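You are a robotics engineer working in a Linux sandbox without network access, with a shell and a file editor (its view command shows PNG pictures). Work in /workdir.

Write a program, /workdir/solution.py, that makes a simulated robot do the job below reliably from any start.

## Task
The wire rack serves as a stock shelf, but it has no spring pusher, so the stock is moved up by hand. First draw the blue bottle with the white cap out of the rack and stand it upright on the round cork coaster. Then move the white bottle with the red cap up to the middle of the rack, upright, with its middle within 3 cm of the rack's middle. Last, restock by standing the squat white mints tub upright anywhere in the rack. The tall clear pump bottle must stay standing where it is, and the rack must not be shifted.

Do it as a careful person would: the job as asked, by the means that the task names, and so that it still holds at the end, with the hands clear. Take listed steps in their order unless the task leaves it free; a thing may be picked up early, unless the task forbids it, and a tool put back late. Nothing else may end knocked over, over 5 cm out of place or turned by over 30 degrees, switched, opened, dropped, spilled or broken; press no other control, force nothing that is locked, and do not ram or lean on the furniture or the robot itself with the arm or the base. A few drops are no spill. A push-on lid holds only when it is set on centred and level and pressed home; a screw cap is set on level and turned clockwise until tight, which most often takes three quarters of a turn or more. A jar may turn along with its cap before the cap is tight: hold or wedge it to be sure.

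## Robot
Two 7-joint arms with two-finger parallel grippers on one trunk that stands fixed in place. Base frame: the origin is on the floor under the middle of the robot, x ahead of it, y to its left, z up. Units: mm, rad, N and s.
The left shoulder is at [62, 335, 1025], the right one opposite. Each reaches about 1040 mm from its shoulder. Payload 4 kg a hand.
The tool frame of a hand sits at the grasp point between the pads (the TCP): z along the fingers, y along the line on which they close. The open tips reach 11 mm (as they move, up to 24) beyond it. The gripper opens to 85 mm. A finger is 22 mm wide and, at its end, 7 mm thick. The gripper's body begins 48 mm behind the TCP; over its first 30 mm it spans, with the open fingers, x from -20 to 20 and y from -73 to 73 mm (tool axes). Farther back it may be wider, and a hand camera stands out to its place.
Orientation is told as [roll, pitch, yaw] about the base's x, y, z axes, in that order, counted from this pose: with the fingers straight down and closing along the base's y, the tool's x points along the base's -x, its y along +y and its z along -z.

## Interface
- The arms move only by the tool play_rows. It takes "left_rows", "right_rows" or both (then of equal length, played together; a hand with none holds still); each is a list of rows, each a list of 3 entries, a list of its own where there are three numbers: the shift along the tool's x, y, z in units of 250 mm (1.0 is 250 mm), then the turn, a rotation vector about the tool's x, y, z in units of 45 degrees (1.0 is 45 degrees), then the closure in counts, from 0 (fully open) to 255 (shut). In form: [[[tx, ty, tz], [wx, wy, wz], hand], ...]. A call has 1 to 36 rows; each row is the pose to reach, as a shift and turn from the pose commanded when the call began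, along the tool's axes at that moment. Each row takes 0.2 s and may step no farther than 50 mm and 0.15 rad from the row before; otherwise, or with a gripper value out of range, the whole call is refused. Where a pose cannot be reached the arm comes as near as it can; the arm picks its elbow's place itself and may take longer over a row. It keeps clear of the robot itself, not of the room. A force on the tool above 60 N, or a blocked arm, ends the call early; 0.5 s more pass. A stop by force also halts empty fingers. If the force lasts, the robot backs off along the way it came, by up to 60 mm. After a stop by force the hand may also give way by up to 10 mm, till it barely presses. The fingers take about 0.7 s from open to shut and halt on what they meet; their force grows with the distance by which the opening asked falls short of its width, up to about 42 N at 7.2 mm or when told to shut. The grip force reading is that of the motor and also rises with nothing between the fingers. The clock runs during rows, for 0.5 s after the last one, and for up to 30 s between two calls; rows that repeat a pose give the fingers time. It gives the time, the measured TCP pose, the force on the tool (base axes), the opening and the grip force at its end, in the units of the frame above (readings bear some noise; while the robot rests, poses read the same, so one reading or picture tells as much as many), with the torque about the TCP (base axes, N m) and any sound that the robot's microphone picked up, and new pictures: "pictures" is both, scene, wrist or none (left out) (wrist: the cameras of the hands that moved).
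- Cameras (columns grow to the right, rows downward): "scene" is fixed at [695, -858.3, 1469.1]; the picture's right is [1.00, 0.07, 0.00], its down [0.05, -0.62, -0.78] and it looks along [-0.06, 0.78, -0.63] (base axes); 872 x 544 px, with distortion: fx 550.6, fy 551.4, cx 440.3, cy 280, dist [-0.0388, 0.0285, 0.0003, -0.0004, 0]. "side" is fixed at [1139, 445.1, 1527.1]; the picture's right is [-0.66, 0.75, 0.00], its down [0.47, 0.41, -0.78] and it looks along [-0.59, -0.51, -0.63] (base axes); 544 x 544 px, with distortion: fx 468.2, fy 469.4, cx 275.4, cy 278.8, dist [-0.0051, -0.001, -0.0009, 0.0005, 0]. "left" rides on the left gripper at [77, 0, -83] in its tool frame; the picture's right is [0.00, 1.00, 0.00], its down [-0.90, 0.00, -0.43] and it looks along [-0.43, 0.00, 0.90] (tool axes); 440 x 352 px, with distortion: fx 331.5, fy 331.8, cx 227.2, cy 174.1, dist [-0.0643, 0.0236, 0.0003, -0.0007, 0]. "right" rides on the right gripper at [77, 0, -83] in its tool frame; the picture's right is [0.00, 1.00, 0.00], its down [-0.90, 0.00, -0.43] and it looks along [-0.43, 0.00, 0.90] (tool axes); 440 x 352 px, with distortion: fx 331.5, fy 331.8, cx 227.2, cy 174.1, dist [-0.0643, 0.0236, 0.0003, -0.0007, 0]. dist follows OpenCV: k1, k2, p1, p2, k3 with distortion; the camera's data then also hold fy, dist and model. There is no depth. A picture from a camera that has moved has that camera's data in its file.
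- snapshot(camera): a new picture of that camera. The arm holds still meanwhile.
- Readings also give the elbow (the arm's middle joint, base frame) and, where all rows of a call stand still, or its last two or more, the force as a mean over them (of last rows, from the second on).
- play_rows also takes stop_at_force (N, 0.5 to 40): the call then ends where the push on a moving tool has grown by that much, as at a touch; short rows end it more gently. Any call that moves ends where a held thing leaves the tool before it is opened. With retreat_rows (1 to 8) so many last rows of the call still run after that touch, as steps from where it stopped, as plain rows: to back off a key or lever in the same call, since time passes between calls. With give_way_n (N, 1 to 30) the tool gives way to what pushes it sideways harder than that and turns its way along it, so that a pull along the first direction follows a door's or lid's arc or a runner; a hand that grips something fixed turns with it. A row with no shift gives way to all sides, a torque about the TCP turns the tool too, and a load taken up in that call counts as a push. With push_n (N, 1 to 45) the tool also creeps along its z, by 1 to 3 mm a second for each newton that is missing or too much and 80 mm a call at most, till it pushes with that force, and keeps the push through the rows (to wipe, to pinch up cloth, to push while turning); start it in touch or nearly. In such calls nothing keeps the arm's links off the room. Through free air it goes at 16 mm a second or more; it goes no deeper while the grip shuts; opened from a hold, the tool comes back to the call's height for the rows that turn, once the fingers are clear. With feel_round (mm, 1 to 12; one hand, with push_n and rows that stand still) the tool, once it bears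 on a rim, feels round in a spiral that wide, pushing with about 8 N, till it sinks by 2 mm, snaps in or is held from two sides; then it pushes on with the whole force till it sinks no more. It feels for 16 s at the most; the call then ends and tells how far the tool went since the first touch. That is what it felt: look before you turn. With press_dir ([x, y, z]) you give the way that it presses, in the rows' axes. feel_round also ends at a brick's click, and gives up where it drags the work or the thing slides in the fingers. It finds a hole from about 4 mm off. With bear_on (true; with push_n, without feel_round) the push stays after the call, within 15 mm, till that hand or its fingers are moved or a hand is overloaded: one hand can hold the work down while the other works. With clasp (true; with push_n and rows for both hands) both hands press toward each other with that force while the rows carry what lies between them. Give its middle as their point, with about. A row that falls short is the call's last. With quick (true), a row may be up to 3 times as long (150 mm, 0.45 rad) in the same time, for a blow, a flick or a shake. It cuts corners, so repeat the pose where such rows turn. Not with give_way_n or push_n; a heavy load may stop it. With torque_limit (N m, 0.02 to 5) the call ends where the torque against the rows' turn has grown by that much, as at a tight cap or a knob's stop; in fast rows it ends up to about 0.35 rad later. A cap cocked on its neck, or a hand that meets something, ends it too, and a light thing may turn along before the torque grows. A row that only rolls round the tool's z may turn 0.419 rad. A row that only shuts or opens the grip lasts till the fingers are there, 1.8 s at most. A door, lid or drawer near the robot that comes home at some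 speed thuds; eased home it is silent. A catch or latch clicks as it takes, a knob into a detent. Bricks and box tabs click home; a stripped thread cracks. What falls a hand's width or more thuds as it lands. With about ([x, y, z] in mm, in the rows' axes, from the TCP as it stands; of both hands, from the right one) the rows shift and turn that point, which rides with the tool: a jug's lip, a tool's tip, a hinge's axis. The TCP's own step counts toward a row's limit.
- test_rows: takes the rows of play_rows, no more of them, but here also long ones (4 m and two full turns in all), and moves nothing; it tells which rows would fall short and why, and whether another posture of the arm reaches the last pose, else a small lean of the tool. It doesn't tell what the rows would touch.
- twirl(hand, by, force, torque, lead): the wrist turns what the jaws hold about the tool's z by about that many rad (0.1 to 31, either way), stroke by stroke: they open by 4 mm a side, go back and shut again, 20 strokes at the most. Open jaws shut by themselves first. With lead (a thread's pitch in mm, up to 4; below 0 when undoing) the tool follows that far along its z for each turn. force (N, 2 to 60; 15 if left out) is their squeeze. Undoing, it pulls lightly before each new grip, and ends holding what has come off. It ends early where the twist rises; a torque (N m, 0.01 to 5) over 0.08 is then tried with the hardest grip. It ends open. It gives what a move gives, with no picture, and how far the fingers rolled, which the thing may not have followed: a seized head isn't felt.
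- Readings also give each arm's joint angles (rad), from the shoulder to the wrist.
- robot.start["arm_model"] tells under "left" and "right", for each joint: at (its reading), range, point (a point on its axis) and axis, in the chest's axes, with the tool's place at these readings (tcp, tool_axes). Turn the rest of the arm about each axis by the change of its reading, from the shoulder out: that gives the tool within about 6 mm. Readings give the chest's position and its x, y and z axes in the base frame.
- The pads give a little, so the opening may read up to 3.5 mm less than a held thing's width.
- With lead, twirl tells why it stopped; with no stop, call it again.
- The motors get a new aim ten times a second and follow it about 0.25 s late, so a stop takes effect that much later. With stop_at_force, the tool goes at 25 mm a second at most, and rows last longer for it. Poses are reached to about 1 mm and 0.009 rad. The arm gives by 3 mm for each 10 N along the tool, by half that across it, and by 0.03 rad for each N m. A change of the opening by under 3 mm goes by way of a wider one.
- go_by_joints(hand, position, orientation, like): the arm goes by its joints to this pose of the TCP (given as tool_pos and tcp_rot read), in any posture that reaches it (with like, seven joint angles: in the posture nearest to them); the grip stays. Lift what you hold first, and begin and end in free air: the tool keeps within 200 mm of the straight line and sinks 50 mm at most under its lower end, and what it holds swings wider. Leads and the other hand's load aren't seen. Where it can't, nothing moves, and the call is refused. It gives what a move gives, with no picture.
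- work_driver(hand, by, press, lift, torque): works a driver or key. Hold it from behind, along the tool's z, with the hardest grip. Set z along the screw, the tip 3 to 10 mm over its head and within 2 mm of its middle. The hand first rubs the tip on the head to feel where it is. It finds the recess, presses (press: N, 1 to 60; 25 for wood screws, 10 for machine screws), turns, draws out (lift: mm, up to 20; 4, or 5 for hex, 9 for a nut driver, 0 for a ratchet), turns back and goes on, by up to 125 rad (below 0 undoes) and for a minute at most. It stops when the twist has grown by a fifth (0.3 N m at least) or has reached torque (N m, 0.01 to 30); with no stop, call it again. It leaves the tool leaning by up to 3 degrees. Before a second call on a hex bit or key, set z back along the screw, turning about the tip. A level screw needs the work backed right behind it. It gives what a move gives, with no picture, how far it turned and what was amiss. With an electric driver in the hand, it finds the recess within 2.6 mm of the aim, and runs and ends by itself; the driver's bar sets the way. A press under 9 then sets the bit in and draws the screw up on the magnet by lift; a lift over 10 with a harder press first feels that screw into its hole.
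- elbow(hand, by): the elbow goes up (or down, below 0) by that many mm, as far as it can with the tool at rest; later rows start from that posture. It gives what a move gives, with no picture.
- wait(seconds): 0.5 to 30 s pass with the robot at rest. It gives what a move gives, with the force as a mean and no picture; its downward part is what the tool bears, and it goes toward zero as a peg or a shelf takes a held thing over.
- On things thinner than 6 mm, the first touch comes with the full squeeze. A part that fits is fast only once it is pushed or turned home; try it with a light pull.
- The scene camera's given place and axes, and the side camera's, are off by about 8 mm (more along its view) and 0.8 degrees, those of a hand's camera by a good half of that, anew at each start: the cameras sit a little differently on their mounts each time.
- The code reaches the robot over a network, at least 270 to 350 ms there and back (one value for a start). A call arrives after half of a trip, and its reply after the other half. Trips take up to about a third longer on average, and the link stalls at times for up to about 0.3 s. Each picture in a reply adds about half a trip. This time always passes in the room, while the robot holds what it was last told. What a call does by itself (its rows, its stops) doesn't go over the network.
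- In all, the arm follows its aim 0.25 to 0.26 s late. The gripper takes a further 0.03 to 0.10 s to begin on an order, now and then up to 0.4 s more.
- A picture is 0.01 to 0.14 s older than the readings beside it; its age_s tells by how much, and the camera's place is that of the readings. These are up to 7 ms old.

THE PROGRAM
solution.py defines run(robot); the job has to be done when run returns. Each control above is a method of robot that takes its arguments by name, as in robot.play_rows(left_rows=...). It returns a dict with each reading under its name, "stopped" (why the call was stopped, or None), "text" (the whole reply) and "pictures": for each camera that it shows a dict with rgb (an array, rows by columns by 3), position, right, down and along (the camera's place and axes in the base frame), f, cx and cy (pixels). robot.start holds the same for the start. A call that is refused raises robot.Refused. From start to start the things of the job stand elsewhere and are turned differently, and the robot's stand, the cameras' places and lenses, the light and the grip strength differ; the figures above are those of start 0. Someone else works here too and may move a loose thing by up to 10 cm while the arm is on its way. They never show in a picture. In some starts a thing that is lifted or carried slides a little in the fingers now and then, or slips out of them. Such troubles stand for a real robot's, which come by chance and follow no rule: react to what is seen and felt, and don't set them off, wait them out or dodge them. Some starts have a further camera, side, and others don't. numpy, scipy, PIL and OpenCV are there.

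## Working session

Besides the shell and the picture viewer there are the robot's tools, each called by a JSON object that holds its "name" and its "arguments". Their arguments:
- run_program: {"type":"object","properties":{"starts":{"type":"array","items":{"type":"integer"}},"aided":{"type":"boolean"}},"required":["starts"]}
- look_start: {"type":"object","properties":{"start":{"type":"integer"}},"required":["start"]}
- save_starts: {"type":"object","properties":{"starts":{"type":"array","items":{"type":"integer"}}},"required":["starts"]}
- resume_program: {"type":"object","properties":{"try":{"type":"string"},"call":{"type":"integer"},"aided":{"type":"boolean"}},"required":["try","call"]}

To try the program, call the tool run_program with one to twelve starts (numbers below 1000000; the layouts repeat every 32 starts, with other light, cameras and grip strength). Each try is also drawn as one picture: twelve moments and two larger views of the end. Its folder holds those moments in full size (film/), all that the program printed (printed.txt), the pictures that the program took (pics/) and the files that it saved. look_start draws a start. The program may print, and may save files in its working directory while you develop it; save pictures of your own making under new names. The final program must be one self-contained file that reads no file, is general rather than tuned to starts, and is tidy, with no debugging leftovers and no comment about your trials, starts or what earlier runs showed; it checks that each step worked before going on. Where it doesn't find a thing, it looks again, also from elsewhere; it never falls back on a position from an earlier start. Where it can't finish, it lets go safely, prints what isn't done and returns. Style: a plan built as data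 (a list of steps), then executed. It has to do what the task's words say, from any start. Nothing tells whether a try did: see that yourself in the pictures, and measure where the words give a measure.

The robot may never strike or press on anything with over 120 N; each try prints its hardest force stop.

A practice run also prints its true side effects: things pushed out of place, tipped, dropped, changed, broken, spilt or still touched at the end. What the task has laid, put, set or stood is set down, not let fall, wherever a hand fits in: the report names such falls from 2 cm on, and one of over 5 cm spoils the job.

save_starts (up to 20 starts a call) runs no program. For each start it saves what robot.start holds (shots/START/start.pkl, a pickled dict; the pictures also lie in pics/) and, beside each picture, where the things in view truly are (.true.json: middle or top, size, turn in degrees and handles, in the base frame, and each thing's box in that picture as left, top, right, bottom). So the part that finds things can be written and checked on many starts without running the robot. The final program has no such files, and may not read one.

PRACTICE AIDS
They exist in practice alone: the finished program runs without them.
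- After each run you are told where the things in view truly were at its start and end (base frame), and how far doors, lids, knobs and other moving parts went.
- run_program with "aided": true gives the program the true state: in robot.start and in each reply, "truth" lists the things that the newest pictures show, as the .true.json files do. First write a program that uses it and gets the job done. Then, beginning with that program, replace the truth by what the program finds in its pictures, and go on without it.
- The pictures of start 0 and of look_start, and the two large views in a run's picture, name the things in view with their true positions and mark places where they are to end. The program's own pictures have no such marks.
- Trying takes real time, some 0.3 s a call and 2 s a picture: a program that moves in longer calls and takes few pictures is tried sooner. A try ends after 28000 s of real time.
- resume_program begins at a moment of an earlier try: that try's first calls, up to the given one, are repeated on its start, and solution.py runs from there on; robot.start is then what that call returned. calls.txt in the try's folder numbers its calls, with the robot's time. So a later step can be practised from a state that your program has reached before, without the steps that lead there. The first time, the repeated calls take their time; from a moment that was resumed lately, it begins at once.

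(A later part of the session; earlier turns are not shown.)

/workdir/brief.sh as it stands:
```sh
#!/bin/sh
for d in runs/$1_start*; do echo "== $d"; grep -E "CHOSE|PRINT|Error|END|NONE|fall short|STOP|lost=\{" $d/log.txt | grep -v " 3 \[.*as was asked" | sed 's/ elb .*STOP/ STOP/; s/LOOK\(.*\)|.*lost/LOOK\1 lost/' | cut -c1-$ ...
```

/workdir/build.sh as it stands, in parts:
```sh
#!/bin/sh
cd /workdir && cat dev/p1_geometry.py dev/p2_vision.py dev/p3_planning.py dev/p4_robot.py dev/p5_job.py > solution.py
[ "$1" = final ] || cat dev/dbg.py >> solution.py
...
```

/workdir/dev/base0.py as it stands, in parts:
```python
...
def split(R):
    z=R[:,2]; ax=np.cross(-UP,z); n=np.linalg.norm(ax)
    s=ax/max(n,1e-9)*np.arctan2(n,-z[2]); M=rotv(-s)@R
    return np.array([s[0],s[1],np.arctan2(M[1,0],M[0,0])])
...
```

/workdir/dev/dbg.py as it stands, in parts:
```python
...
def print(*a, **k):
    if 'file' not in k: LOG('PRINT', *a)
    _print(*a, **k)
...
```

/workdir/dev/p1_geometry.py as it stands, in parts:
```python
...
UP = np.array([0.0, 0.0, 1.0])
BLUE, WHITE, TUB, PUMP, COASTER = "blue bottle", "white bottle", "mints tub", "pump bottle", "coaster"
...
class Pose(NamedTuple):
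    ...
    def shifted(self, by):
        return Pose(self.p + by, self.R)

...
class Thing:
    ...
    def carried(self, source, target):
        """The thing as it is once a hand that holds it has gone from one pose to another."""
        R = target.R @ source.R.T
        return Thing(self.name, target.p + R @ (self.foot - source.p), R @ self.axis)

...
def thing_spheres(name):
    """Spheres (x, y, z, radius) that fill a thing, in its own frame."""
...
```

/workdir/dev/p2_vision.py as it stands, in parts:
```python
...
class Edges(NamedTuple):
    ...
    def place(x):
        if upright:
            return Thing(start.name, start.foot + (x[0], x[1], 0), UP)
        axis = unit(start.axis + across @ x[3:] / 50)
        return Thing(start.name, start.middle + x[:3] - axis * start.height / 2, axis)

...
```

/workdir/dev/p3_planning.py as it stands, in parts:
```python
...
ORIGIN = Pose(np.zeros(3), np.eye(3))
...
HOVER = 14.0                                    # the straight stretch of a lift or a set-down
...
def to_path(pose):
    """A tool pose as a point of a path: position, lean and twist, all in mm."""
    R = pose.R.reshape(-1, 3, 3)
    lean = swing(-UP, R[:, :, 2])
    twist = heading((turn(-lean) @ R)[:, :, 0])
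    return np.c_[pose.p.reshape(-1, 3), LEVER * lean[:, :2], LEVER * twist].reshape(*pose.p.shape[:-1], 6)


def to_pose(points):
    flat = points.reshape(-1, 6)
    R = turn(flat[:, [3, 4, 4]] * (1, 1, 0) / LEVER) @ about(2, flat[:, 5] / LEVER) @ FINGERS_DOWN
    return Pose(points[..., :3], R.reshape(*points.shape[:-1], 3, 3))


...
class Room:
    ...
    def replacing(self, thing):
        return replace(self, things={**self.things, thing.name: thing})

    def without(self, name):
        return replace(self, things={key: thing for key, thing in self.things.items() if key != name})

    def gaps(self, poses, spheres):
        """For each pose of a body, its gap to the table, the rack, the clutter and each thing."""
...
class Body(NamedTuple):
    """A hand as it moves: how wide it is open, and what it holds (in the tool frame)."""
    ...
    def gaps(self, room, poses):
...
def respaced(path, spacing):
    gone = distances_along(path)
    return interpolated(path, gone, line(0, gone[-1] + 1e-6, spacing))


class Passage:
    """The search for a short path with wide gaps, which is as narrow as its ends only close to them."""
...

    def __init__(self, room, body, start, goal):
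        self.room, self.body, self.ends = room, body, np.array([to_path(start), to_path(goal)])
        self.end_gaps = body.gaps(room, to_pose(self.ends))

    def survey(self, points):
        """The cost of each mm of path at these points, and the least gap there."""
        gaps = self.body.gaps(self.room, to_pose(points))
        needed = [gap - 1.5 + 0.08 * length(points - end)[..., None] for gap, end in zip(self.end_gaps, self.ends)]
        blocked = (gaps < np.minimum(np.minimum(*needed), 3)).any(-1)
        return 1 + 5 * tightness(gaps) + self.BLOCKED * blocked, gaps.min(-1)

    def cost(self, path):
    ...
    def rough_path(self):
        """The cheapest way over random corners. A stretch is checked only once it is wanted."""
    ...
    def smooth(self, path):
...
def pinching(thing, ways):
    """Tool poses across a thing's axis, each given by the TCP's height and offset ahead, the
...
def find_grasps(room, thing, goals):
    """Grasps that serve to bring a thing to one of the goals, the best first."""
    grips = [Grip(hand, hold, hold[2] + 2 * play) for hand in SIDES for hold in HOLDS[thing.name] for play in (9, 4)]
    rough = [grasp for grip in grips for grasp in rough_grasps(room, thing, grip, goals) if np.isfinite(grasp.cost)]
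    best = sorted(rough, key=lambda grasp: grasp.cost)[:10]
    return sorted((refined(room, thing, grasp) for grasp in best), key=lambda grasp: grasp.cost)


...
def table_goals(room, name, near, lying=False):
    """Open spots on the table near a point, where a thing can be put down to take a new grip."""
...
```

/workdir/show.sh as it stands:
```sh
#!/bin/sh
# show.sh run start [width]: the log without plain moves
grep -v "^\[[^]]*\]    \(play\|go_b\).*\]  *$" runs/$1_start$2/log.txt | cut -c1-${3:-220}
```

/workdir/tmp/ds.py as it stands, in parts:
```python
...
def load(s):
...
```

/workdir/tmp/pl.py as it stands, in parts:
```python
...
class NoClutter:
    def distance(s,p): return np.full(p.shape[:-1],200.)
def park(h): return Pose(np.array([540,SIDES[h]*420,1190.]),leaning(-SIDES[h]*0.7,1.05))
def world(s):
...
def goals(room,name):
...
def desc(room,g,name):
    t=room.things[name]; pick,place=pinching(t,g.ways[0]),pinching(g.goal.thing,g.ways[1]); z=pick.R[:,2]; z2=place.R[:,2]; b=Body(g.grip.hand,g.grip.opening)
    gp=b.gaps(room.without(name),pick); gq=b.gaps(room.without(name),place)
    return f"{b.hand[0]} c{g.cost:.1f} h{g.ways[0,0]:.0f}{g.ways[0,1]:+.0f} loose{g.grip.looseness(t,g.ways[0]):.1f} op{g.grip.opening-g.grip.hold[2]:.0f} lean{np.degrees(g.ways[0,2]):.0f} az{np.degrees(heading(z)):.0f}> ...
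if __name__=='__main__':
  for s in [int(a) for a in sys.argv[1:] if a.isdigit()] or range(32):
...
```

{"name": "run_program", "arguments": {"starts": [35,36,40,41,52,55,59,62], "aided": true}}

```text
start 35: the program ran to its end; ended at 240 s after 103 calls; force stops 0; side effects: none; picture: runs/007_start35/film.png
truly, at the start (base frame, mm): hand lotion bottle middle [694.0, -193.0, 794.0], turned 16.0 degrees; coaster top [716.0, 253.0, 774.0], turned -70.0 degrees; lens cleaner bottle middle [841.0, -112.0, 829.0], turned -89.0 degrees; wire rack top [772.0, -121.0, 778.0], turned -90.0 degrees; mints tub middle [720.0, -386.0, 794.0], turned -90.0 degrees; hand gel bottle middle [827.0, -209.0, 851.0], turned -90.0 degrees; hand lotion cap middle [692.0, -259.0, 789.0], turned 16.0 degrees; coaster middle [716.0, 253.0, 771.0], turned -70.0 degrees
truly, at the end (base frame, mm): hand lotion bottle middle [717.0, 253.0, 831.0], turned 23.0 degrees; coaster top [716.0, 253.0, 774.0], turned -70.0 degrees; lens cleaner bottle middle [771.0, -121.0, 836.0], turned -90.0 degrees; wire rack top [772.0, -121.0, 778.0], turned -90.0 degrees; mints tub middle [775.0, -23.0, 804.0], turned -90.0 degrees; hand gel bottle middle [827.0, -209.0, 851.0], turned -90.0 degrees; hand lotion cap middle [717.0, 253.0, 898.0], turned 23.0 degrees; gel pump middle [828.0, -188.0, 962.0], slid to -0.0 (shut 0.0, open 14.0); gel pump collar middle [827.0, -207.0, 863.0], turned -90.0 degrees
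truly, parts that move: gel pump slides from 0 (shut) to 14 (open) mm: -0 at the start, -0 to -0 on the way, -0 at the end; latch of network plug A turns from 0 (shut) to 4 (open) degrees: -0 at the start, -0 to -0 on the way, -0 at the end

start 36: the program ran to its end; ended at 238 s after 103 calls; force stops 0; side effects: none; picture: runs/007_start36/film.png
truly, at the start (base frame, mm): hand lotion bottle middle [795.0, 177.0, 825.0], turned -91.0 degrees; coaster top [857.0, 541.0, 774.0], turned 174.0 degrees; lens cleaner bottle middle [892.0, 99.0, 825.0], turned -90.0 degrees; wire rack top [832.0, 99.0, 778.0], turned -90.0 degrees; mints tub middle [770.0, -186.0, 794.0], turned -90.0 degrees; hand gel bottle middle [883.0, 16.0, 848.0], turned -91.0 degrees; mints cap middle [770.0, -186.0, 820.0], turned -90.0 degrees
truly, at the end (base frame, mm): hand lotion bottle middle [857.0, 542.0, 831.0], turned -91.0 degrees; coaster top [857.0, 541.0, 774.0], turned 174.0 degrees; lens cleaner bottle middle [829.0, 99.0, 836.0], turned -91.0 degrees; wire rack top [832.0, 99.0, 778.0], turned -90.0 degrees; mints tub middle [836.0, 181.0, 804.0], turned -84.0 degrees; hand gel bottle middle [883.0, 16.0, 848.0], turned -91.0 degrees; hand lotion cap middle [857.0, 542.0, 898.0], turned -91.0 degrees
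truly, parts that move: gel pump slides from 0 (shut) to 14 (open) mm: -0 at the start, -0 to -0 on the way, -0 at the end; latch of network plug A turns from 0 (shut) to 4 (open) degrees: -0 at the start, -0 to -0 on the way, -0 at the end

start 40: the program ran to its end; ended at 235 s after 103 calls; force stops 0; side effects: none; picture: runs/007_start40/film.png
truly, at the start (base frame, mm): hand lotion bottle middle [759.0, 55.0, 794.0], turned 14.0 degrees; coaster top [735.0, 371.0, 774.0], turned -104.0 degrees; lens cleaner bottle middle [871.0, -16.0, 825.0], turned -97.0 degrees; wire rack top [805.0, -15.0, 778.0], turned -90.0 degrees; mints tub middle [770.0, -330.0, 794.0], turned -90.0 degrees; hand gel bottle middle [877.0, -216.0, 848.0], turned -90.0 degrees
truly, at the end (base frame, mm): hand lotion bottle middle [734.0, 367.0, 831.0], turned -101.0 degrees; coaster top [735.0, 371.0, 774.0], turned -104.0 degrees; lens cleaner bottle middle [804.0, -14.0, 836.0], turned -99.0 degrees; wire rack top [804.0, -15.0, 778.0], turned -90.0 degrees; mints tub middle [802.0, -96.0, 805.0], turned -88.0 degrees; hand gel bottle middle [877.0, -216.0, 848.0], turned -90.0 degrees; hand lotion cap middle [734.0, 367.0, 898.0], turned -101.0 degrees
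truly, parts that move: gel pump slides from 0 (shut) to 14 (open) mm: -0 at the start, -0 to -0 on the way, -0 at the end; latch of network plug A turns from 0 (shut) to 4 (open) degrees: -0 at the start, -0 to -0 on the way, -0 at the end

start 41: the program ran to its end; ended at 246 s after 108 calls; force stops 0; side effects: none; picture: runs/007_start41/film.png
truly, at the start (base frame, mm): hand lotion bottle middle [792.0, 82.0, 794.0], turned 19.0 degrees; coaster top [875.0, 446.0, 774.0], turned 10.0 degrees; lens cleaner bottle middle [883.0, 114.0, 805.0], turned -17.0 degrees; wire rack top [872.0, 155.0, 778.0], turned -90.0 degrees; mints tub middle [820.0, -130.0, 794.0], turned -90.0 degrees; hand gel bottle middle [932.0, 76.0, 848.0], turned -93.0 degrees
truly, at the end (base frame, mm): hand lotion bottle middle [874.0, 446.0, 831.0], turned -48.0 degrees; coaster top [875.0, 446.0, 774.0], turned 10.0 degrees; lens cleaner bottle middle [872.0, 157.0, 836.0], turned -38.0 degrees; wire rack top [873.0, 155.0, 778.0], turned -90.0 degrees; mints tub middle [872.0, 235.0, 804.0], turned -92.0 degrees; hand gel bottle middle [932.0, 76.0, 848.0], turned -93.0 degrees; hand lotion cap middle [874.0, 446.0, 898.0], turned -48.0 degrees
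truly, parts that move: gel pump slides from 0 (shut) to 14 (open) mm: -0 at the start, -0 to -0 on the way, -0 at the end; latch of network plug A turns from 0 (shut) to 4 (open) degrees: -0 at the start, -0 to -0 on the way, -0 at the end

start 52: the program ran to its end; ended at 250 s after 109 calls; force stops 0; side effects: none; picture: runs/007_start52/film.png
truly, at the start (base frame, mm): hand lotion bottle middle [664.0, 20.0, 796.0], turned -24.0 degrees; coaster top [751.0, 373.0, 774.0], turned 125.0 degrees; lens cleaner bottle middle [784.0, 18.0, 827.0], turned -100.0 degrees; wire rack top [722.0, -73.0, 778.0], turned -90.0 degrees; mints tub middle [670.0, -358.0, 794.0], turned -90.0 degrees; hand gel bottle middle [782.0, -145.0, 848.0], turned -90.0 degrees; hand lotion cap middle [671.0, 86.0, 801.0], turned -24.0 degrees; gel pump middle [782.0, -138.0, 961.0], slid to -0.0 (shut 0.0, open 14.0); lens cleaner cap middle [778.0, 60.0, 878.0], turned -100.0 degrees; gel pump collar middle [782.0, -146.0, 860.0], turned -90.0 degrees
truly, at the end (base frame, mm): hand lotion bottle middle [753.0, 378.0, 831.0], turned -123.0 degrees; coaster top [751.0, 373.0, 774.0], turned 125.0 degrees; lens cleaner bottle middle [722.0, -70.0, 836.0], turned -127.0 degrees; wire rack top [722.0, -73.0, 778.0], turned -90.0 degrees; mints tub middle [724.0, 23.0, 804.0], turned -89.0 degrees; hand gel bottle middle [782.0, -145.0, 848.0], turned -90.0 degrees; hand lotion cap middle [753.0, 378.0, 898.0], turned -123.0 degrees; gel pump middle [782.0, -138.0, 961.0], slid to -0.0 (shut 0.0, open 14.0)
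truly, parts that move: gel pump slides from 0 (shut) to 14 (open) mm: -0 at the start, -0 to -0 on the way, -0 at the end; latch of network plug A turns from 0 (shut) to 4 (open) degrees: -0 at the start, -0 to -0 on the way, -0 at the end

start 55: the program ran to its end; ended at 230 s after 104 calls; force stops 0; side effects: none; picture: runs/007_start55/film.png
truly, at the start (base frame, mm): hand lotion bottle middle [782.0, 127.0, 796.0], turned 27.0 degrees; coaster top [803.0, 541.0, 774.0], turned -67.0 degrees; lens cleaner bottle middle [892.0, -14.0, 825.0], turned -90.0 degrees; wire rack top [839.0, -9.0, 778.0], turned -90.0 degrees; mints tub middle [770.0, -264.0, 794.0], turned -90.0 degrees; hand gel bottle middle [886.0, -81.0, 848.0], turned -84.0 degrees
truly, at the end (base frame, mm): hand lotion bottle middle [804.0, 539.0, 831.0], turned -92.0 degrees; coaster top [803.0, 541.0, 774.0], turned -67.0 degrees; lens cleaner bottle middle [839.0, -9.0, 836.0], turned -90.0 degrees; wire rack top [839.0, -9.0, 778.0], turned -90.0 degrees; mints tub middle [842.0, 74.0, 804.0], turned -105.0 degrees; hand gel bottle middle [886.0, -81.0, 848.0], turned -84.0 degrees; hand lotion cap middle [804.0, 539.0, 898.0], turned -92.0 degrees
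truly, parts that move: gel pump slides from 0 (shut) to 14 (open) mm: -0 at the start, -0 to -0 on the way, -0 at the end; latch of network plug A turns from 0 (shut) to 4 (open) degrees: -0 at the start, -0 to -0 on the way, -0 at the end

start 59: the program ran to its end; ended at 349 s after 158 calls; force stops 0; side effects: none; picture: runs/007_start59/film.png
truly, at the start (base frame, mm): hand lotion bottle middle [841.0, 88.0, 795.0], turned 172.0 degrees; coaster top [818.0, 557.0, 774.0], turned 27.0 degrees; lens cleaner bottle middle [942.0, 179.0, 825.0], turned -90.0 degrees; wire rack top [877.0, 97.0, 778.0], turned -90.0 degrees; mints tub middle [820.0, -196.0, 794.0], turned -90.0 degrees; hand gel bottle middle [915.0, 1.0, 843.0], turned -73.0 degrees
truly, at the end (base frame, mm): hand lotion bottle middle [818.0, 557.0, 831.0], turned 170.0 degrees; coaster top [818.0, 557.0, 774.0], turned 27.0 degrees; lens cleaner bottle middle [876.0, 108.0, 836.0], turned -89.0 degrees; wire rack top [877.0, 97.0, 778.0], turned -90.0 degrees; mints tub middle [823.0, 174.0, 794.0], turned -91.0 degrees; hand gel bottle middle [915.0, 1.0, 843.0], turned -73.0 degrees; hand lotion cap middle [818.0, 557.0, 898.0], turned 170.0 degrees
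truly, parts that move: gel pump slides from 0 (shut) to 14 (open) mm: -0 at the start, -0 to -0 on the way, -0 at the end; latch of network plug A turns from 0 (shut) to 4 (open) degrees: -0 at the start, -0 to -0 on the way, -0 at the end

start 62: the program ran to its end; ended at 266 s after 119 calls; force stops 0; side effects: none; picture: runs/007_start62/film.png
truly, at the start (base frame, mm): hand lotion bottle middle [666.0, -20.0, 800.0], turned 120.0 degrees; coaster top [707.0, 398.0, 774.0], turned -96.0 degrees; lens cleaner bottle middle [953.0, -100.0, 825.0], turned -90.0 degrees; wire rack top [778.0, -40.0, 778.0], turned -90.0 degrees; mints tub middle [770.0, -350.0, 794.0], turned -90.0 degrees; hand gel bottle middle [955.0, -191.0, 848.0], turned -90.0 degrees; hand lotion cap middle [610.0, -54.0, 788.0], turned 120.0 degrees
truly, at the end (base frame, mm): hand lotion bottle middle [707.0, 397.0, 831.0], turned -156.0 degrees; coaster top [707.0, 398.0, 774.0], turned -96.0 degrees; lens cleaner bottle middle [778.0, -39.0, 836.0], turned -89.0 degrees; wire rack top [778.0, -40.0, 778.0], turned -90.0 degrees; mints tub middle [776.0, -123.0, 805.0], turned -91.0 degrees; hand gel bottle middle [955.0, -191.0, 848.0], turned -90.0 degrees; hand lotion cap middle [707.0, 397.0, 898.0], turned -156.0 degrees
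truly, parts that move: gel pump slides from 0 (shut) to 14 (open) mm: -0 at the start, -0 to -0 on the way, -0 at the end; latch of network plug A turns from 0 (shut) to 4 (open) degrees: -0 at the start, -0 to -0 on the way, -0 at the end
```

```bash
cd /workdir && ./brief.sh 007 190 16; cat runs/007_start*/log.txt | grep -o "elb \[[^]]*\]" | awk '{gsub(/[\[\]]/," "); print $4}' | sort -n | head -5
```

```text
== runs/007_start35
[19 48s cpu36] CHOSE blue bottle r c4.9 h50-10 play9.0 lean66^ spin[-99.8   3.9] goal[714.6 253.3 774. ] 17.7s
[49 135s cpu56] CHOSE white bottle l c2.2 h72-4 play9.0 lean53^ spin[-42.5 -42.9] goal[ 770.8 -121.4  778. ] 7.2s
[74 183s cpu68] CHOSE mints tub r c2.3 h46-3 play9.0 lean16^ spin[51.1 50.6] goal[773.2 -25.4 778. ] 7.0s
[103 238s cpu76] END
== runs/007_start36
[19 53s cpu34] CHOSE blue bottle l c1.7 h128-0 play9.0 lean41^ spin[2.1 1.8] goal[859.3 541.2 774. ] 11.5s
[49 131s cpu49] CHOSE white bottle l c2.3 h74-3 play9.0 lean52^ spin[-55.9 -56. ] goal[831.3  98.2 778. ] 5.8s
[74 178s cpu61] CHOSE mints tub l c3.8 h51+2 play9.0 lean33^ spin[-33.  -28.4] goal[833.4 180.2 778. ] 6.9s
[103 235s cpu68] END
== runs/007_start40
[19 47s cpu34] CHOSE blue bottle l c4.3 h51-9 play9.0 lean65^ spin[84.6 58.4] goal[735.6 370.1 774. ] 16.3s
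[49 134s cpu53] CHOSE white bottle r c1.7 h126-0 play9.0 lean44^ spin[-1.1 -2.2] goal[804.2 -15.5 778. ] 5.5s
[74 179s cpu65] CHOSE mints tub r c2.5 h51+2 play9.0 lean19^ spin[50.6 52.7] goal[802.3 -97.4 778. ] 7.6s
[103 233s cpu72] END
== runs/007_start41
[19 51s cpu59] CHOSE blue bottle l c12.2 h118-17 play9.0 lean96^ spin[-74.  -40.6] goal[875.6 446.7 774. ] 34.7s
[49 131s cpu74] CHOSE white bottle l c5.5 h131-11 play9.0 lean75^ spin[-95.8 -37.7] goal[871.7 153.8 778. ] 7.4s
[79 188s cpu89] CHOSE mints tub l c4.1 h56-2 play9.0 lean33^ spin[-27.9 -29.3] goal[873.6 235.8 778. ] 7.3s
[108 244s cpu96] END
== runs/007_start52
[19 47s cpu34] CHOSE blue bottle l c3.6 h78-11 play9.0 lean84^ spin[85.5 43.5] goal[753.  374.6 774. ] 16.5s
[49 133s cpu54]    test left hand would fall short: row 16, 17, 18, 19, 20, 21, 22, 23, 24, 25, 26, 27, 28, 29, 30, 31, 32, 33, 34, 35, 36 (row 16: joint 7 at its end (1 is at the shoulder);
[50 133s cpu57] CHOSE white bottle r c2.8 h71-4 play9.0 lean46^ spin[53.4 21.4] goal[721.4 -72.4 778. ] 10.8s
[80 192s cpu71] CHOSE mints tub r c2.3 h49+2 play9.0 lean15^ spin[50.6 51.9] goal[723.6  23.6 778. ] 7.7s
[109 248s cpu78] END
== runs/007_start55
[19 45s cpu37] CHOSE blue bottle l c4.4 h123-12 play9.0 lean73^ spin[86.7 73. ] goal[802.5 542.1 774. ] 13.0s
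[49 125s cpu51] CHOSE white bottle l c2.9 h133-10 play9.0 lean71^ spin[-63.1 -62.2] goal[839.   -9.8 778. ] 6.0s
[74 169s cpu63] CHOSE mints tub r c5.5 h33-8 play9.0 lean46^ spin[4.1 7.2] goal[841.3  86.1 778. ] 7.1s
[104 228s cpu72] END
== runs/007_start59
[37 106s cpu58] CHOSE blue bottle l c5.4 h44-12 play9.0 lean66^ spin[67.  37.7] goal[818.2 557.3 774. ] 8.0s
[67 184s cpu70] CHOSE white bottle l c2.6 h128-1 play9.0 lean44^ spin[-1.3 -1.3] goal[877.6 108.9 778. ] 4.9s
[97 233s cpu86] CHOSE mints tub l c7.4 h49-4 play9.0 lean53^ spin[-16.1 -17. ] goal[740. 340. 768.]R 10.1s
[127 291s cpu99]    test left hand would fall short: row 5, 6, 7, 8, 9, 10, 11, 12, 13, 14, 15, 16, 17, 18, 19, 20, 21, 22, 23, 24, 25, 26, 27, 28, 29, 30, 31, 32, 33, 34, 35, 36 (row 5: joi
[128 291s cpu101]    test left hand would fall short: row 5, 6, 7, 8, 9, 10, 11, 12, 13, 14, 15, 16, 17, 18, 19, 20, 21, 22, 23, 24, 25, 26, 27, 28, 29, 30, 31, 32, 33, 34, 35, 36 (row 5: jo
[129 291s cpu103] CHOSE mints tub l c8.4 h51+2 play9.0 lean15^ spin[-2.5 -2.7] goal[824.1 173.2 768. ] 10.3s
[158 347s cpu110] END
== runs/007_start62
[19 48s cpu33] CHOSE blue bottle l c5.4 h142-9 play9.0 lean33v spin[-148.6  -73.4] goal[706.6 397.3 774. ] 14.3s
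[60 153s cpu54] CHOSE white bottle r c2.2 h132-2 play9.0 lean52^ spin[-4.2 -4.8] goal[777.9 -40.  778. ] 7.1s
[90 209s cpu69] CHOSE mints tub r c2.4 h52+2 play9.0 lean15^ spin[51.  50.9] goal[ 776.1 -122.   778. ] 6.9s
[119 263s cpu75] END
919
919
931
932
939
```

View /workdir/runs/007_start59/film.png

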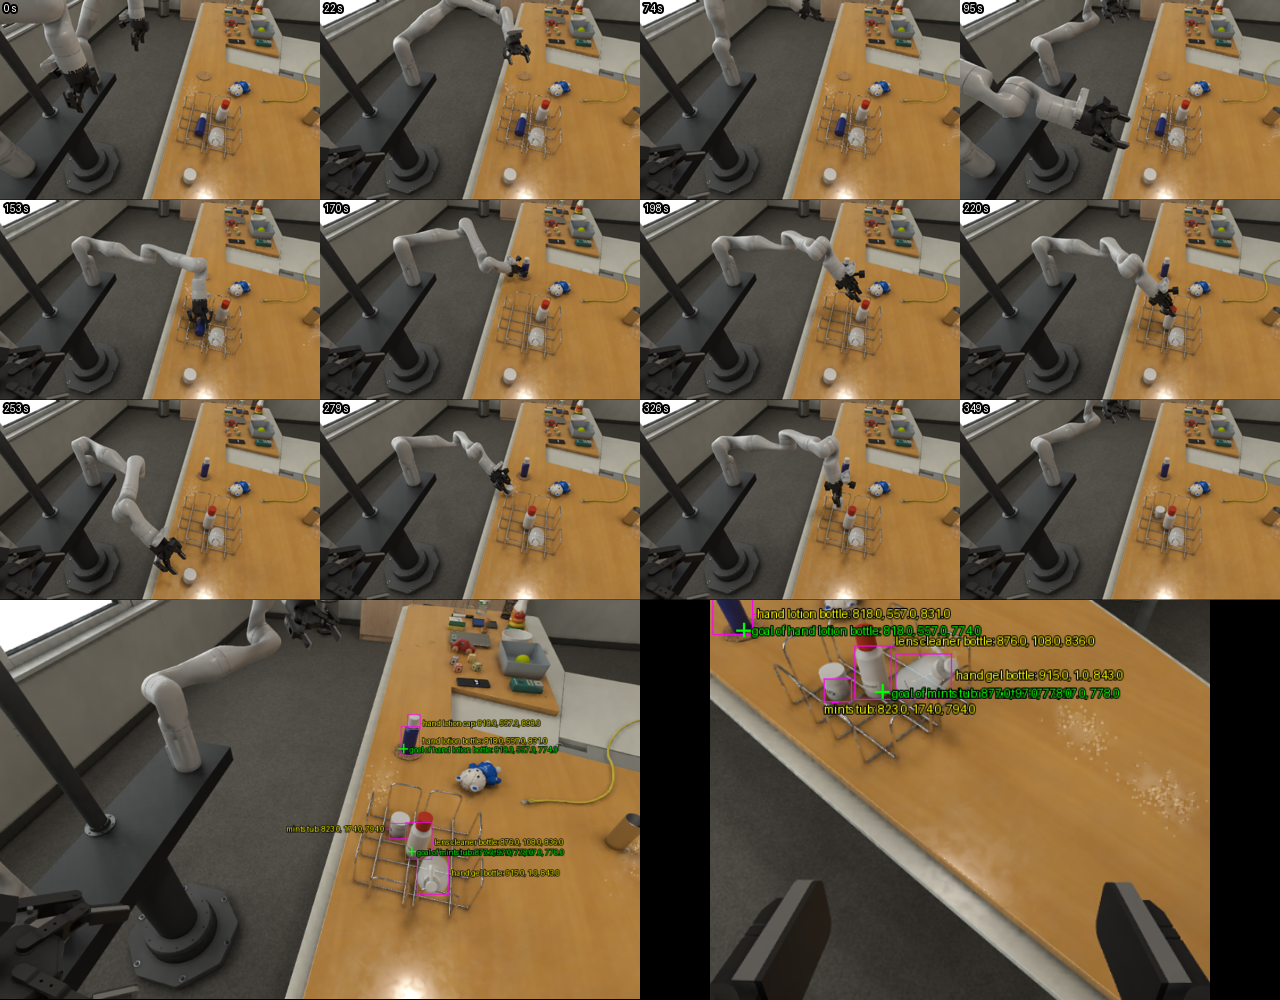

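```bash
cd /workdir && grep -E "elb \[ *[-0-9]+ +[-0-9]+ +(9[0-9][0-9]|10[0-9][0-9])\]" runs/007_start*/log.txt | sed 's/F \[[^]]*\]//; s/runs.007_//; s/log.txt//' | cut -c1-170 | awk 'NR%3==1' | head -24; ./show.sh 007 59 230 | grep -E "found|rack|grasps|test|place" | cut -c1-330; grep test runs/007_start59/log.txt | sed 's/row [0-9, ]*(/(/' | cut -c1-250
```

```text
start35/:[35 117s cpu46]    play r 5  [706.5, 251.2, 839.7]  op 47.5 elb [ 174   77 1053] q [ 1.3  1.5  1.1  0.8  0.   0.5 -1.4]  
start35/:[42 128s cpu48]    play r 4 5 [678.4, 251.3, 837.5]  op 66.7 elb [ 139   81 1059] q [ 1.4  1.5  1.1  0.9  0.   0.5 -1.4]  
start41/:[36 119s cpu65]    play l 15 3 [862.0, 457.3, 895.5]  op 34.8 elb [336 642 960] q [-0.8  1.7 -1.3  0.7 -0.4  0.9  2. ] STOP stopped in row 15 (left hand): the fo
start52/:[30 108s cpu41]    play l 21  [735.2, 343.6, 904.0]  op 47.5 elb [ 272  -32 1079] q [ 1.1  1.4  1.3  1.7  0.3  0.2 -1.9]  
start52/:[41 122s cpu44]    play l 2  [743.2, 367.6, 852.1]  op 66.6 elb [266 -23 919] q [ 1.1  1.8  1.4  1.6  0.2  0.2 -2.1]  
start55/:[36 110s cpu43]    play l 15 3 [795.0, 530.3, 899.4]  op 33.6 elb [ 426  124 1065] q [ 0.5  1.5  1.2  1.   0.1  0.8 -1.6] STOP stopped in row 13 (left hand): the
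start55/:[99 227s cpu71]    play r 22  [540.6, -422.1, 1189.8]  op 69.5 elb [ 244 -709 1063] q [-1.1  1.5 -2.7  1.7 -1.8 -1.6  3.1]  
start59/:[38 138s cpu58]    play l 2  [539.3, 420.6, 1189.5]  op 66.6 elb [ 239  708 1067] q [-1.1  1.5 -2.7  1.7 -1.8 -1.6  3.1]  
start59/:[45 151s cpu59]    play l 5 5 [837.3, 77.4, 808.6]  op 66.6 elb [ 480  350 1017] q [-0.   1.6 -2.   0.4 -1.6 -1.3  1.4]  
start59/:[53 167s cpu63]    play l 5  [807.6, 548.1, 833.1]  op 46.8 elb [ 388  593 1070] q [-0.6  1.5 -1.2  1.5 -0.5 -1.4  1.2]  
start59/:[60 177s cpu64]    play l 4 5 [787.4, 533.4, 831.6]  op 66.0 elb [ 386  595 1078] q [-0.7  1.5 -1.2  1.6 -0.5 -1.4  1.2]  
start59/:[68 194s cpu70]    play l 2  [540.4, 421.0, 1190.4]  op 55.3 elb [ 241  706 1067] q [-1.1  1.5 -2.7  1.7 -1.8 -1.6  3.1]  
start59/:[75 205s cpu71]    play l 8 5 [941.4, 177.6, 895.6]  op 55.3 elb [ 479  368 1050] q [-0.1  1.5 -1.8  0.7 -0.9 -1.1  2.5]  
start59/:[78 211s cpu72]    play l 4  [903.6, 147.2, 940.2]  op 36.3 elb [ 476  365 1076] q [-0.   1.5 -1.8  0.8 -0.9 -1.3  2.3]  
start59/:[89 224s cpu74]    play l 2  [876.4, 108.3, 905.9]  op 54.9 elb [ 479  355 1051] q [-0.   1.5 -1.8  1.  -0.9 -1.3  2.2]  
start59/:[92 233s cpu75]    play l 2  [542.3, 419.7, 1192.6]  op 84.8 elb [ 251  702 1063] q [-1.   1.5 -2.7  1.7 -1.8 -1.6  3. ]  
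start59/:[104 257s cpu87]    play l 2  [780.5, -186.8, 842.5]  op 69.2 elb [ 455  186 1013] q [ 0.4  1.6 -1.6  0.9 -0.7 -1.1  2. ]  
start59/:[107 266s cpu89]    play l 4 5 [811.9, -195.1, 830.1]  op 51.0 elb [ 444  162 1005] q [ 0.4  1.6 -1.6  0.7 -0.7 -1.   2. ]  
start59/:[114 279s cpu91]    play l 15 3 [734.2, 341.2, 815.3]  op 51.0 elb [307 659 939] q [-0.9  1.8 -1.7  1.8 -0.8 -1.   2.4] STOP stopped in row 13 (left hand): the f
start59/:[121 290s cpu92]    play l 13  [542.0, 420.0, 1188.9]  op 69.5 elb [ 244  705 1063] q [-1.1  1.5 -2.7  1.7 -1.8 -1.6  3.1]  
start59/:[131 311s cpu103]    play l 14  [715.9, 344.5, 883.0]  op 69.4 elb [ 412  562 1062] q [-0.6  1.5 -1.9  1.3 -1.4 -1.7  2.5]  
start59/:[138 319s cpu105]    play l 2  [740.2, 339.4, 820.9]  op 50.7 elb [ 425  538 1038] q [-0.5  1.6 -1.8  1.2 -1.3 -1.6  2.5]  
start59/:[145 331s cpu107]    play l 5  [826.4, 172.0, 834.9]  op 50.7 elb [ 479  322 1075] q [ 0.   1.5 -1.8  0.5 -1.3 -1.5  2.7]  
start59/:[152 341s cpu109]    play l 5 5 [807.7, 172.7, 850.3]  op 69.5 elb [ 475  354 1078] q [-0.   1.5 -1.8  0.7 -1.3 -1.6  2.5]  
[18 47s cpu5]   rack [877.2  96.6] -1.4 0.68
[18 47s cpu9]   found ('blue bottle', array([836.3,  31. , 800.6])) 0.88 1.7s
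[18 47s cpu11]   found ('white bottle', array([943.4, 178.1, 768.1])) 0.79 1.6s
[18 47s cpu17]   found ('pump bottle', array([932.9,  48.6, 778.7])) 0.31 5.7s
[18 47s cpu20]   found ('mints tub', array([ 821.2, -195.9,  767.6])) 0.8 2.0s
[18 47s cpu22]   found ('coaster', array([817.9, 556.4, 768. ])) 0.48 0.2s
[36 106s cpu28]   rack [877.3  96.9] -1.4 0.67
[36 106s cpu33]   found ('blue bottle', array([836.2,  31.4, 800.5])) 0.87 2.4s
[36 106s cpu36]   found ('white bottle', array([943.6, 178.6, 768.6])) 0.8 2.6s
[36 106s cpu42]   found ('pump bottle', array([928.4,  57.7, 790.8])) 0.75 5.0s
[36 106s cpu44]   found ('mints tub', array([ 821.7, -197.4,  767.8])) 0.85 2.1s
[36 106s cpu47]   found ('coaster', array([818.3, 557.6, 768. ])) 0.51 0.1s
[36 106s cpu54]   grasps [ 5.4  6.7  7.8  8.6  8.8 13.  26.4 36.7] 2.9s
[37 106s cpu58]    test every row is in reach
[46 153s cpu59]   place 0.2 [818.2 557.3 774. ]
[52 162s cpu62]   place 0.1 [818.2 557.3 774. ]
[66 184s cpu68]   grasps [2.6 2.8 3.1 3.3 3.4 3.5 3.6 3.7 5.  5.2] 3.2s
[67 184s cpu70]    test every row is in reach
[76 206s cpu71]   place 0.9 [877.6 108.9 778. ]
[82 211s cpu73]   place 0.8 [877.6 108.9 778. ]
[96 233s cpu79]   grasps [ 8.2  9.1  9.6  9.8 11.  11.3 11.3 12.2 12.8 13.2] 3.8s
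[96 233s cpu83]   grasps [7.4 7.6 7.6 7.7 7.9 7.9 8.1 8.2 8.3 8.7] 3.3s
[97 233s cpu86]    test every row is in reach
[106 262s cpu87]   place 5.5 [740. 340. 768.]
[112 270s cpu90]   place 5.5 [740. 340. 768.]
[126 291s cpu97]   grasps [ 4.6  6.1  8.4  8.6  9.   9.6 10.5 10.7 11.1 12.2] 3.7s
[127 291s cpu99]    test left hand would fall short: row 5, 6, 7, 8, 9, 10, 11, 12, 13, 14, 15, 16, 17, 18, 19, 20, 21, 22, 23, 24, 25, 26, 27, 28, 29, 30, 31, 32, 33, 34, 35, 36 (row 5: joint 7 at its end (1 is at the shoulder); 
[128 291s cpu101]    test left hand would fall short: row 5, 6, 7, 8, 9, 10, 11, 12, 13, 14, 15, 16, 17, 18, 19, 20, 21, 22, 23, 24, 25, 26, 27, 28, 29, 30, 31, 32, 33, 34, 35, 36 (row 5: joint 7 at its end (1 is at the shoulder);
[129 291s cpu103]    test every row is in reach
[138 319s cpu105]   place 6.6 [824.1 173.2 768. ]
[144 326s cpu107]   place 6.5 [824.1 173.2 768. ]
[37 106s cpu58]    test every row is in reach
[67 184s cpu70]    test every row is in reach
[97 233s cpu86]    test every row is in reach
[127 291s cpu99]    test left hand would fall short: (row 5: joint 7 at its end (1 is at the shoulder); short by 6.0 mm and 0.017 rad; another posture of the arm reaches the last pose)
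[128 291s cpu101]    test left hand would fall short: (row 5: joint 7 at its end (1 is at the shoulder); short by 4.0 mm and 0.017 rad; another posture of the arm reaches the last pose)
[129 291s cpu103]    test every row is in reach
```

```bash
cd /workdir && python - <<'EOF'
s=open('dev/p3_planning.py').read()
s=s.replace('''    def __init__(self, room, body, start, goal):
        self.room, self.body, self.ends = room, body, np.array([to_path(start), to_path(goal)])
''','''    def __init__(self, room, body, start, goal, least=3):
        self.room, self.body, self.ends = room, body, np.array([to_path(start), to_path(goal)])
        self.least = least                      # the narrowest gap allowed
''').replace("np.minimum(np.minimum(*needed), 3)).any(-1)","np.minimum(np.minimum(*needed), self.least)).any(-1)")
open('dev/p3_planning.py','w').write(s)
EOF
cat > tmp/hard.py <<'EOF'
import sys; sys.argv=sys.argv[:1]+sys.argv[1:]
src=open('/workdir/tmp/pl.py').read().split("if __name__")[0]; exec(src)
s=int(sys.argv[1]); name={'b':BLUE,'w':WHITE,'t':TUB}[sys.argv[2]]
room=world(s)
if name!=BLUE: room=room.replacing(goals(room,BLUE)[0].thing)
L=lambda p:((p-room.rack.p)@room.rack.R).round(1)
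for n,t in room.things.items(): print(n,L(t.foot),(t.axis@room.rack.R*100).round(0),'gaps',room.without(n).gaps(t.pose,thing_spheres(n)))
t=room.things[name]; gs=find_grasps(room,t,goals(room,name))
for g in gs[:4]: print(desc(room,g,name))
for ly in (False,True):
    for g in find_grasps(room,t,table_goals(room,name,room.rack.p,ly))[:3]: print('relay',ly,desc(room,g,name))
g=gs[0]; pick,place=pinching(t,g.ways[0]),pinching(g.goal.thing,g.ways[1]); load=t.carried(pick,ORIGIN); b=Body(g.grip.hand,g.grip.hold[2],load)
for least in (-1.5,-4,-7):
    t0=time.time(); P=Passage(room,b,pick,place.shifted(HOVER*UP),least); r=P.rough_path()
    if r is None: print(least,'none',time.time()-t0); continue
    for k in range(3): r=P.smooth(r); print(least,round(P.cost(r)),round(time.time()-t0,1))
    f=respaced(r,7)[:22]; G=b.gaps(room,to_pose(f))
    for q,gg in zip(f,G):
        c=load.carried(ORIGIN,to_pose(q)); print(L(c.foot),round(np.degrees(c.tilt)),gg[[1,3,4,7,8,10,11,-1]])
    print(list(room.without(name).things)); break
EOF
sed -i 's/    def distance(s,p): return np.full(p.shape\[:-1\],200.)/&\n    def inside_edge(s,p): return p[0]-590/' tmp/pl.py
export OMP_NUM_THREADS=1 OPENBLAS_NUM_THREADS=1
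(python tmp/hard.py 0 w > tmp/o1.txt 2>&1 & python tmp/hard.py 28 b > tmp/o2.txt 2>&1; wait); cat tmp/o1.txt tmp/o2.txt
```

```text
blue bottle [-143.8  378.4    6. ] [  0.   0. 100.] gaps [ 5.4 60.  60.  60.  60.  60.  -0.5]
white bottle [129.  -83.7   0.7] [ -7.  -0. 100.] gaps [-1.3  1.  60.  60.   1.5 60.  60. ]
pump bottle [ 62.5 -76.6   2.2] [ -1.   0. 100.] gaps [ 1.5 -0.8 60.  60.   0.9 60.  60. ]
mints tub [ -39.7 -295.4   -0.6] [ -1.   3. 100.] gaps [-1.7 54.9 60.  60.  60.  60.  60. ]
coaster [-143.8  378.4    0. ] [  0.   0. 100.] gaps [-0.5 60.  60.  -0.5 60.  60.  60. ]
r c7.8 h148+1 loose2.2 op18 lean20 az-4>-14 ^ gap2.1/37.0 reach5/58
r c7.9 h149+1 loose2.4 op18 lean20 az-2>-11 ^ gap2.2/43.5 reach7/58
r c8.2 h148+1 loose2.2 op18 lean19 az-2>-27 ^ gap2.5/37.7 reach4/54
r c10.3 h148+1 loose2.2 op8 lean20 az-3>-10 ^ gap2.1/36.8 reach5/58
relay False r c8.4 h148+1 loose2.0 op18 lean19 az-1>-13 ^ gap2.0/60.0 reach5/58
relay False r c8.9 h148+2 loose2.5 op18 lean21 az-8>-16 ^ gap1.2/59.5 reach9/16
relay False r c10.8 h148+1 loose2.2 op8 lean20 az-1>-18 ^ gap2.4/60.0 reach6/58
relay True r c354.1 h156-1 loose18.3 op18 lean29 az-41>72 v gap-6.5/-7.1 reach-10/-10
relay True r c481.7 h136-7 loose0.7 op18 lean31 az-8>68 ^ gap-14.7/-22.2 reach58/-10
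relay True r c484.0 h136-4 loose0.5 op8 lean31 az-8>68 ^ gap-14.6/-23.8 reach58/-10
-1.5 none 2.517983913421631
-4 5103 3.5
-4 5042 4.8
-4 4992 6.1
[129.  -83.7   0.7] 4 [20.5 60.   2.1 -1.3  1.  60.   1.5  6.7]
[128.4 -89.5   4.7] 4 [24.3 60.   3.9  2.7  0.7 60.   1.5  7.7]
[126.1 -95.1   8.3] 4 [28.2 60.   3.2  6.3 -0.5 60.   1.   7.9]
[ 122.7 -100.5   11.4] 3 [31.9 60.   4.3  9.6 -1.1 60.   0.5  7. ]
[ 119.  -106.1   14.9] 3 [35.9 60.   5.2 13.3 -1.7 60.   0.   6.1]
[ 115.7 -112.2   18.6] 3 [40.  60.   5.7 17.1  0.2 60.   0.5  6.3]
[ 113.2 -118.    23. ] 3 [44.7 60.   7.4 21.4  1.2 60.   1.5  7. ]
[ 111.6 -122.7   28.3] 3 [49.1 60.   8.8 26.6  4.  60.   3.5  7.9]
[ 110.7 -126.    34.3] 3 [49.7 60.  10.4 32.5  5.1 60.   4.5  9.2]
[ 110.7 -128.    40.7] 4 [58.3 60.  11.2 38.8  5.2 60.   5.5 10.9]
[ 111.  -128.9   47.1] 4 [60.  60.  12.7 45.1  4.7 60.   6.  13.4]
[ 111.4 -129.3   53.5] 5 [60.  60.  14.9 51.2  4.3 60.   6.5 16.8]
[ 111.9 -129.3   59.6] 5 [60.  60.  18.7 57.1  4.1 60.   7.  20.5]
[ 112.4 -129.4   65.6] 6 [60.  60.  23.3 60.   3.9 60.   7.9 23.9]
[ 112.5 -129.4   71.4] 6 [60.  60.  28.7 60.   4.1 60.   8.8 26.1]
[ 112.1 -129.1   77.5] 7 [60.  60.  31.4 60.   4.5 60.   8.7 27.8]
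[ 111.9 -129.1   83.6] 7 [60.  60.  35.  60.   4.8 60.   9.1 28.7]
[ 112.2 -129.3   89.9] 7 [60.  60.  38.6 60.   4.8 60.  10.5 27.9]
[ 113.3 -129.7   96.5] 8 [60.  60.  42.6 60.   5.9 60.  11.6 27.2]
[ 114.6 -129.6  103. ] 8 [60.  60.  45.9 60.   8.7 60.  13.1 28.3]
[ 116.4 -130.8  109.3] 9 [60.  60.  50.3 60.  11.  60.  15.8 30.2]
[ 118.4 -132.9  115.6] 10 [60.  60.  55.  60.  14.4 60.  19.5 32.7]
['blue bottle', 'pump bottle', 'mints tub', 'coaster']
blue bottle [-62.6  17.7  25.7] [ -1. 100.  -3.] gaps [-1.5 -2.8 60.  57.8 60.  60.  60. ]
white bottle [44.6 21.7 33.8] [ 19.  98. -10.] gaps [-0.9 -1.4 60.  58.5 60.  60.  60. ]
pump bottle [ 57.2 -82.2   2.5] [ -0.   1. 100.] gaps [ 1.6  0.4 60.  60.  45.7 60.  60. ]
mints tub [ -45.6 -286.8    0.4] [  1.   1. 100.] gaps [-0.3 56.8 60.  60.  60.  60.  60. ]
coaster [ 51.2 446.9   0. ] [  0.   0. 100.] gaps [-0.5 60.  60.  60.  60.  60.  60. ]
l c6.3 h48-13 loose1.5 op18 lean61 az-83>46 ^ gap4.7/30.8 reach11/58
l c9.2 h45-13 loose1.7 op8 lean60 az-84>32 ^ gap4.1/26.8 reach12/58
l c12.2 h141-9 loose1.3 op8 lean33 az-93>40 v gap0.1/60.0 reach13/17
l c13.1 h142-9 loose1.4 op8 lean41 az-91>32 ^ gap-0.6/60.0 reach26/58
relay False l c12.4 h137-9 loose1.0 op8 lean24 az-92>65 v gap-0.1/55.6 reach13/46
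relay False l c12.6 h142-8 loose1.3 op8 lean25 az-91>34 v gap-0.1/60.0 reach17/41
relay False l c12.8 h142-8 loose1.3 op8 lean25 az-91>78 v gap-0.1/60.0 reach18/58
relay True l c8.0 h65-12 loose1.0 op18 lean70 az-78>92 ^ gap2.9/16.0 reach6/31
relay True l c10.1 h54-13 loose1.5 op8 lean64 az-81>89 ^ gap3.5/15.1 reach11/43
relay True l c10.6 h34-14 loose1.7 op8 lean87 az-16>-25 v gap1.2/13.3 reach17/50
-1.5 1896 1.8
-1.5 1861 3.3
-1.5 1861 4.8
[-62.6  17.7  25.7] 92 [ 5.  46.  60.  -1.5 -2.8 58.3 60.  12.8]
[-61.1  18.8  32.5] 92 [ 5.8 48.  60.   5.   3.4 56.3 60.  12.3]
[-59.8  20.5  39.1] 92 [ 6.9 51.  60.  11.2  7.3 54.5 60.  13.7]
[-58.7  22.8  45.4] 93 [ 8.9 52.8 60.  17.1 12.2 54.1 60.  16.2]
[-57.2  26.5  50.8] 93 [10.9 53.8 60.  21.9 16.7 53.6 60.  19.6]
[-56.2  28.9  56.7] 93 [12.3 54.8 60.  27.3 20.7 53.8 60.  23.1]
[-55.4  30.2  63.1] 94 [13.5 56.3 60.  33.2 21.5 55.3 60.  26.4]
[-55.8  29.3  69. ] 94 [13.3 58.3 60.  39.  21.7 56.9 60.  30.7]
[-56.2  27.7  74.7] 94 [13.5 60.  60.  44.5 21.6 59.2 60.  34.5]
[-56.5  23.8  79.8] 94 [12.7 60.  60.  49.5 18.5 60.  60.  37. ]
[-56.9  19.1  83.7] 94 [12.2 60.  60.  53.7 14.1 60.  60.  38.1]
[-57.4  13.6  86.8] 93 [12.7 60.  60.  57.4 11.6 60.  60.  38.2]
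[-57.5   8.4  90.4] 93 [13.8 60.  60.  60.  11.1 60.  60.  37.8]
[-57.4   3.4  94.6] 93 [14.8 60.  60.  60.  12.7 60.  60.  36.9]
[-57.9  -0.4  99.9] 93 [18.8 60.  60.  60.  15.  60.  60.  36.6]
[-58.4  -4.  105.5] 92 [23.  60.  60.  60.  18.7 60.  60.  36.4]
[-58.9  -5.9 111.4] 92 [25.3 60.  60.  60.  20.9 60.  60.  37.3]
[-59.3  -6.8 117.7] 92 [28.5 60.  60.  60.  22.  60.  60.  38.8]
[-59.7  -7.7 124. ] 92 [32.3 60.  60.  60.  23.  60.  60.  40.2]
[-60.7  -6.8 130. ] 91 [36.1 60.  60.  60.  22.8 60.  60.  42. ]
[-61.9  -5.1 135.8] 91 [40.2 60.  60.  60.  23.1 60.  60.  44. ]
[-63.2  -3.4 141.6] 90 [44.6 60.  60.  60.  25.1 60.  60.  45.9]
['white bottle', 'pump bottle', 'mints tub', 'coaster']
```

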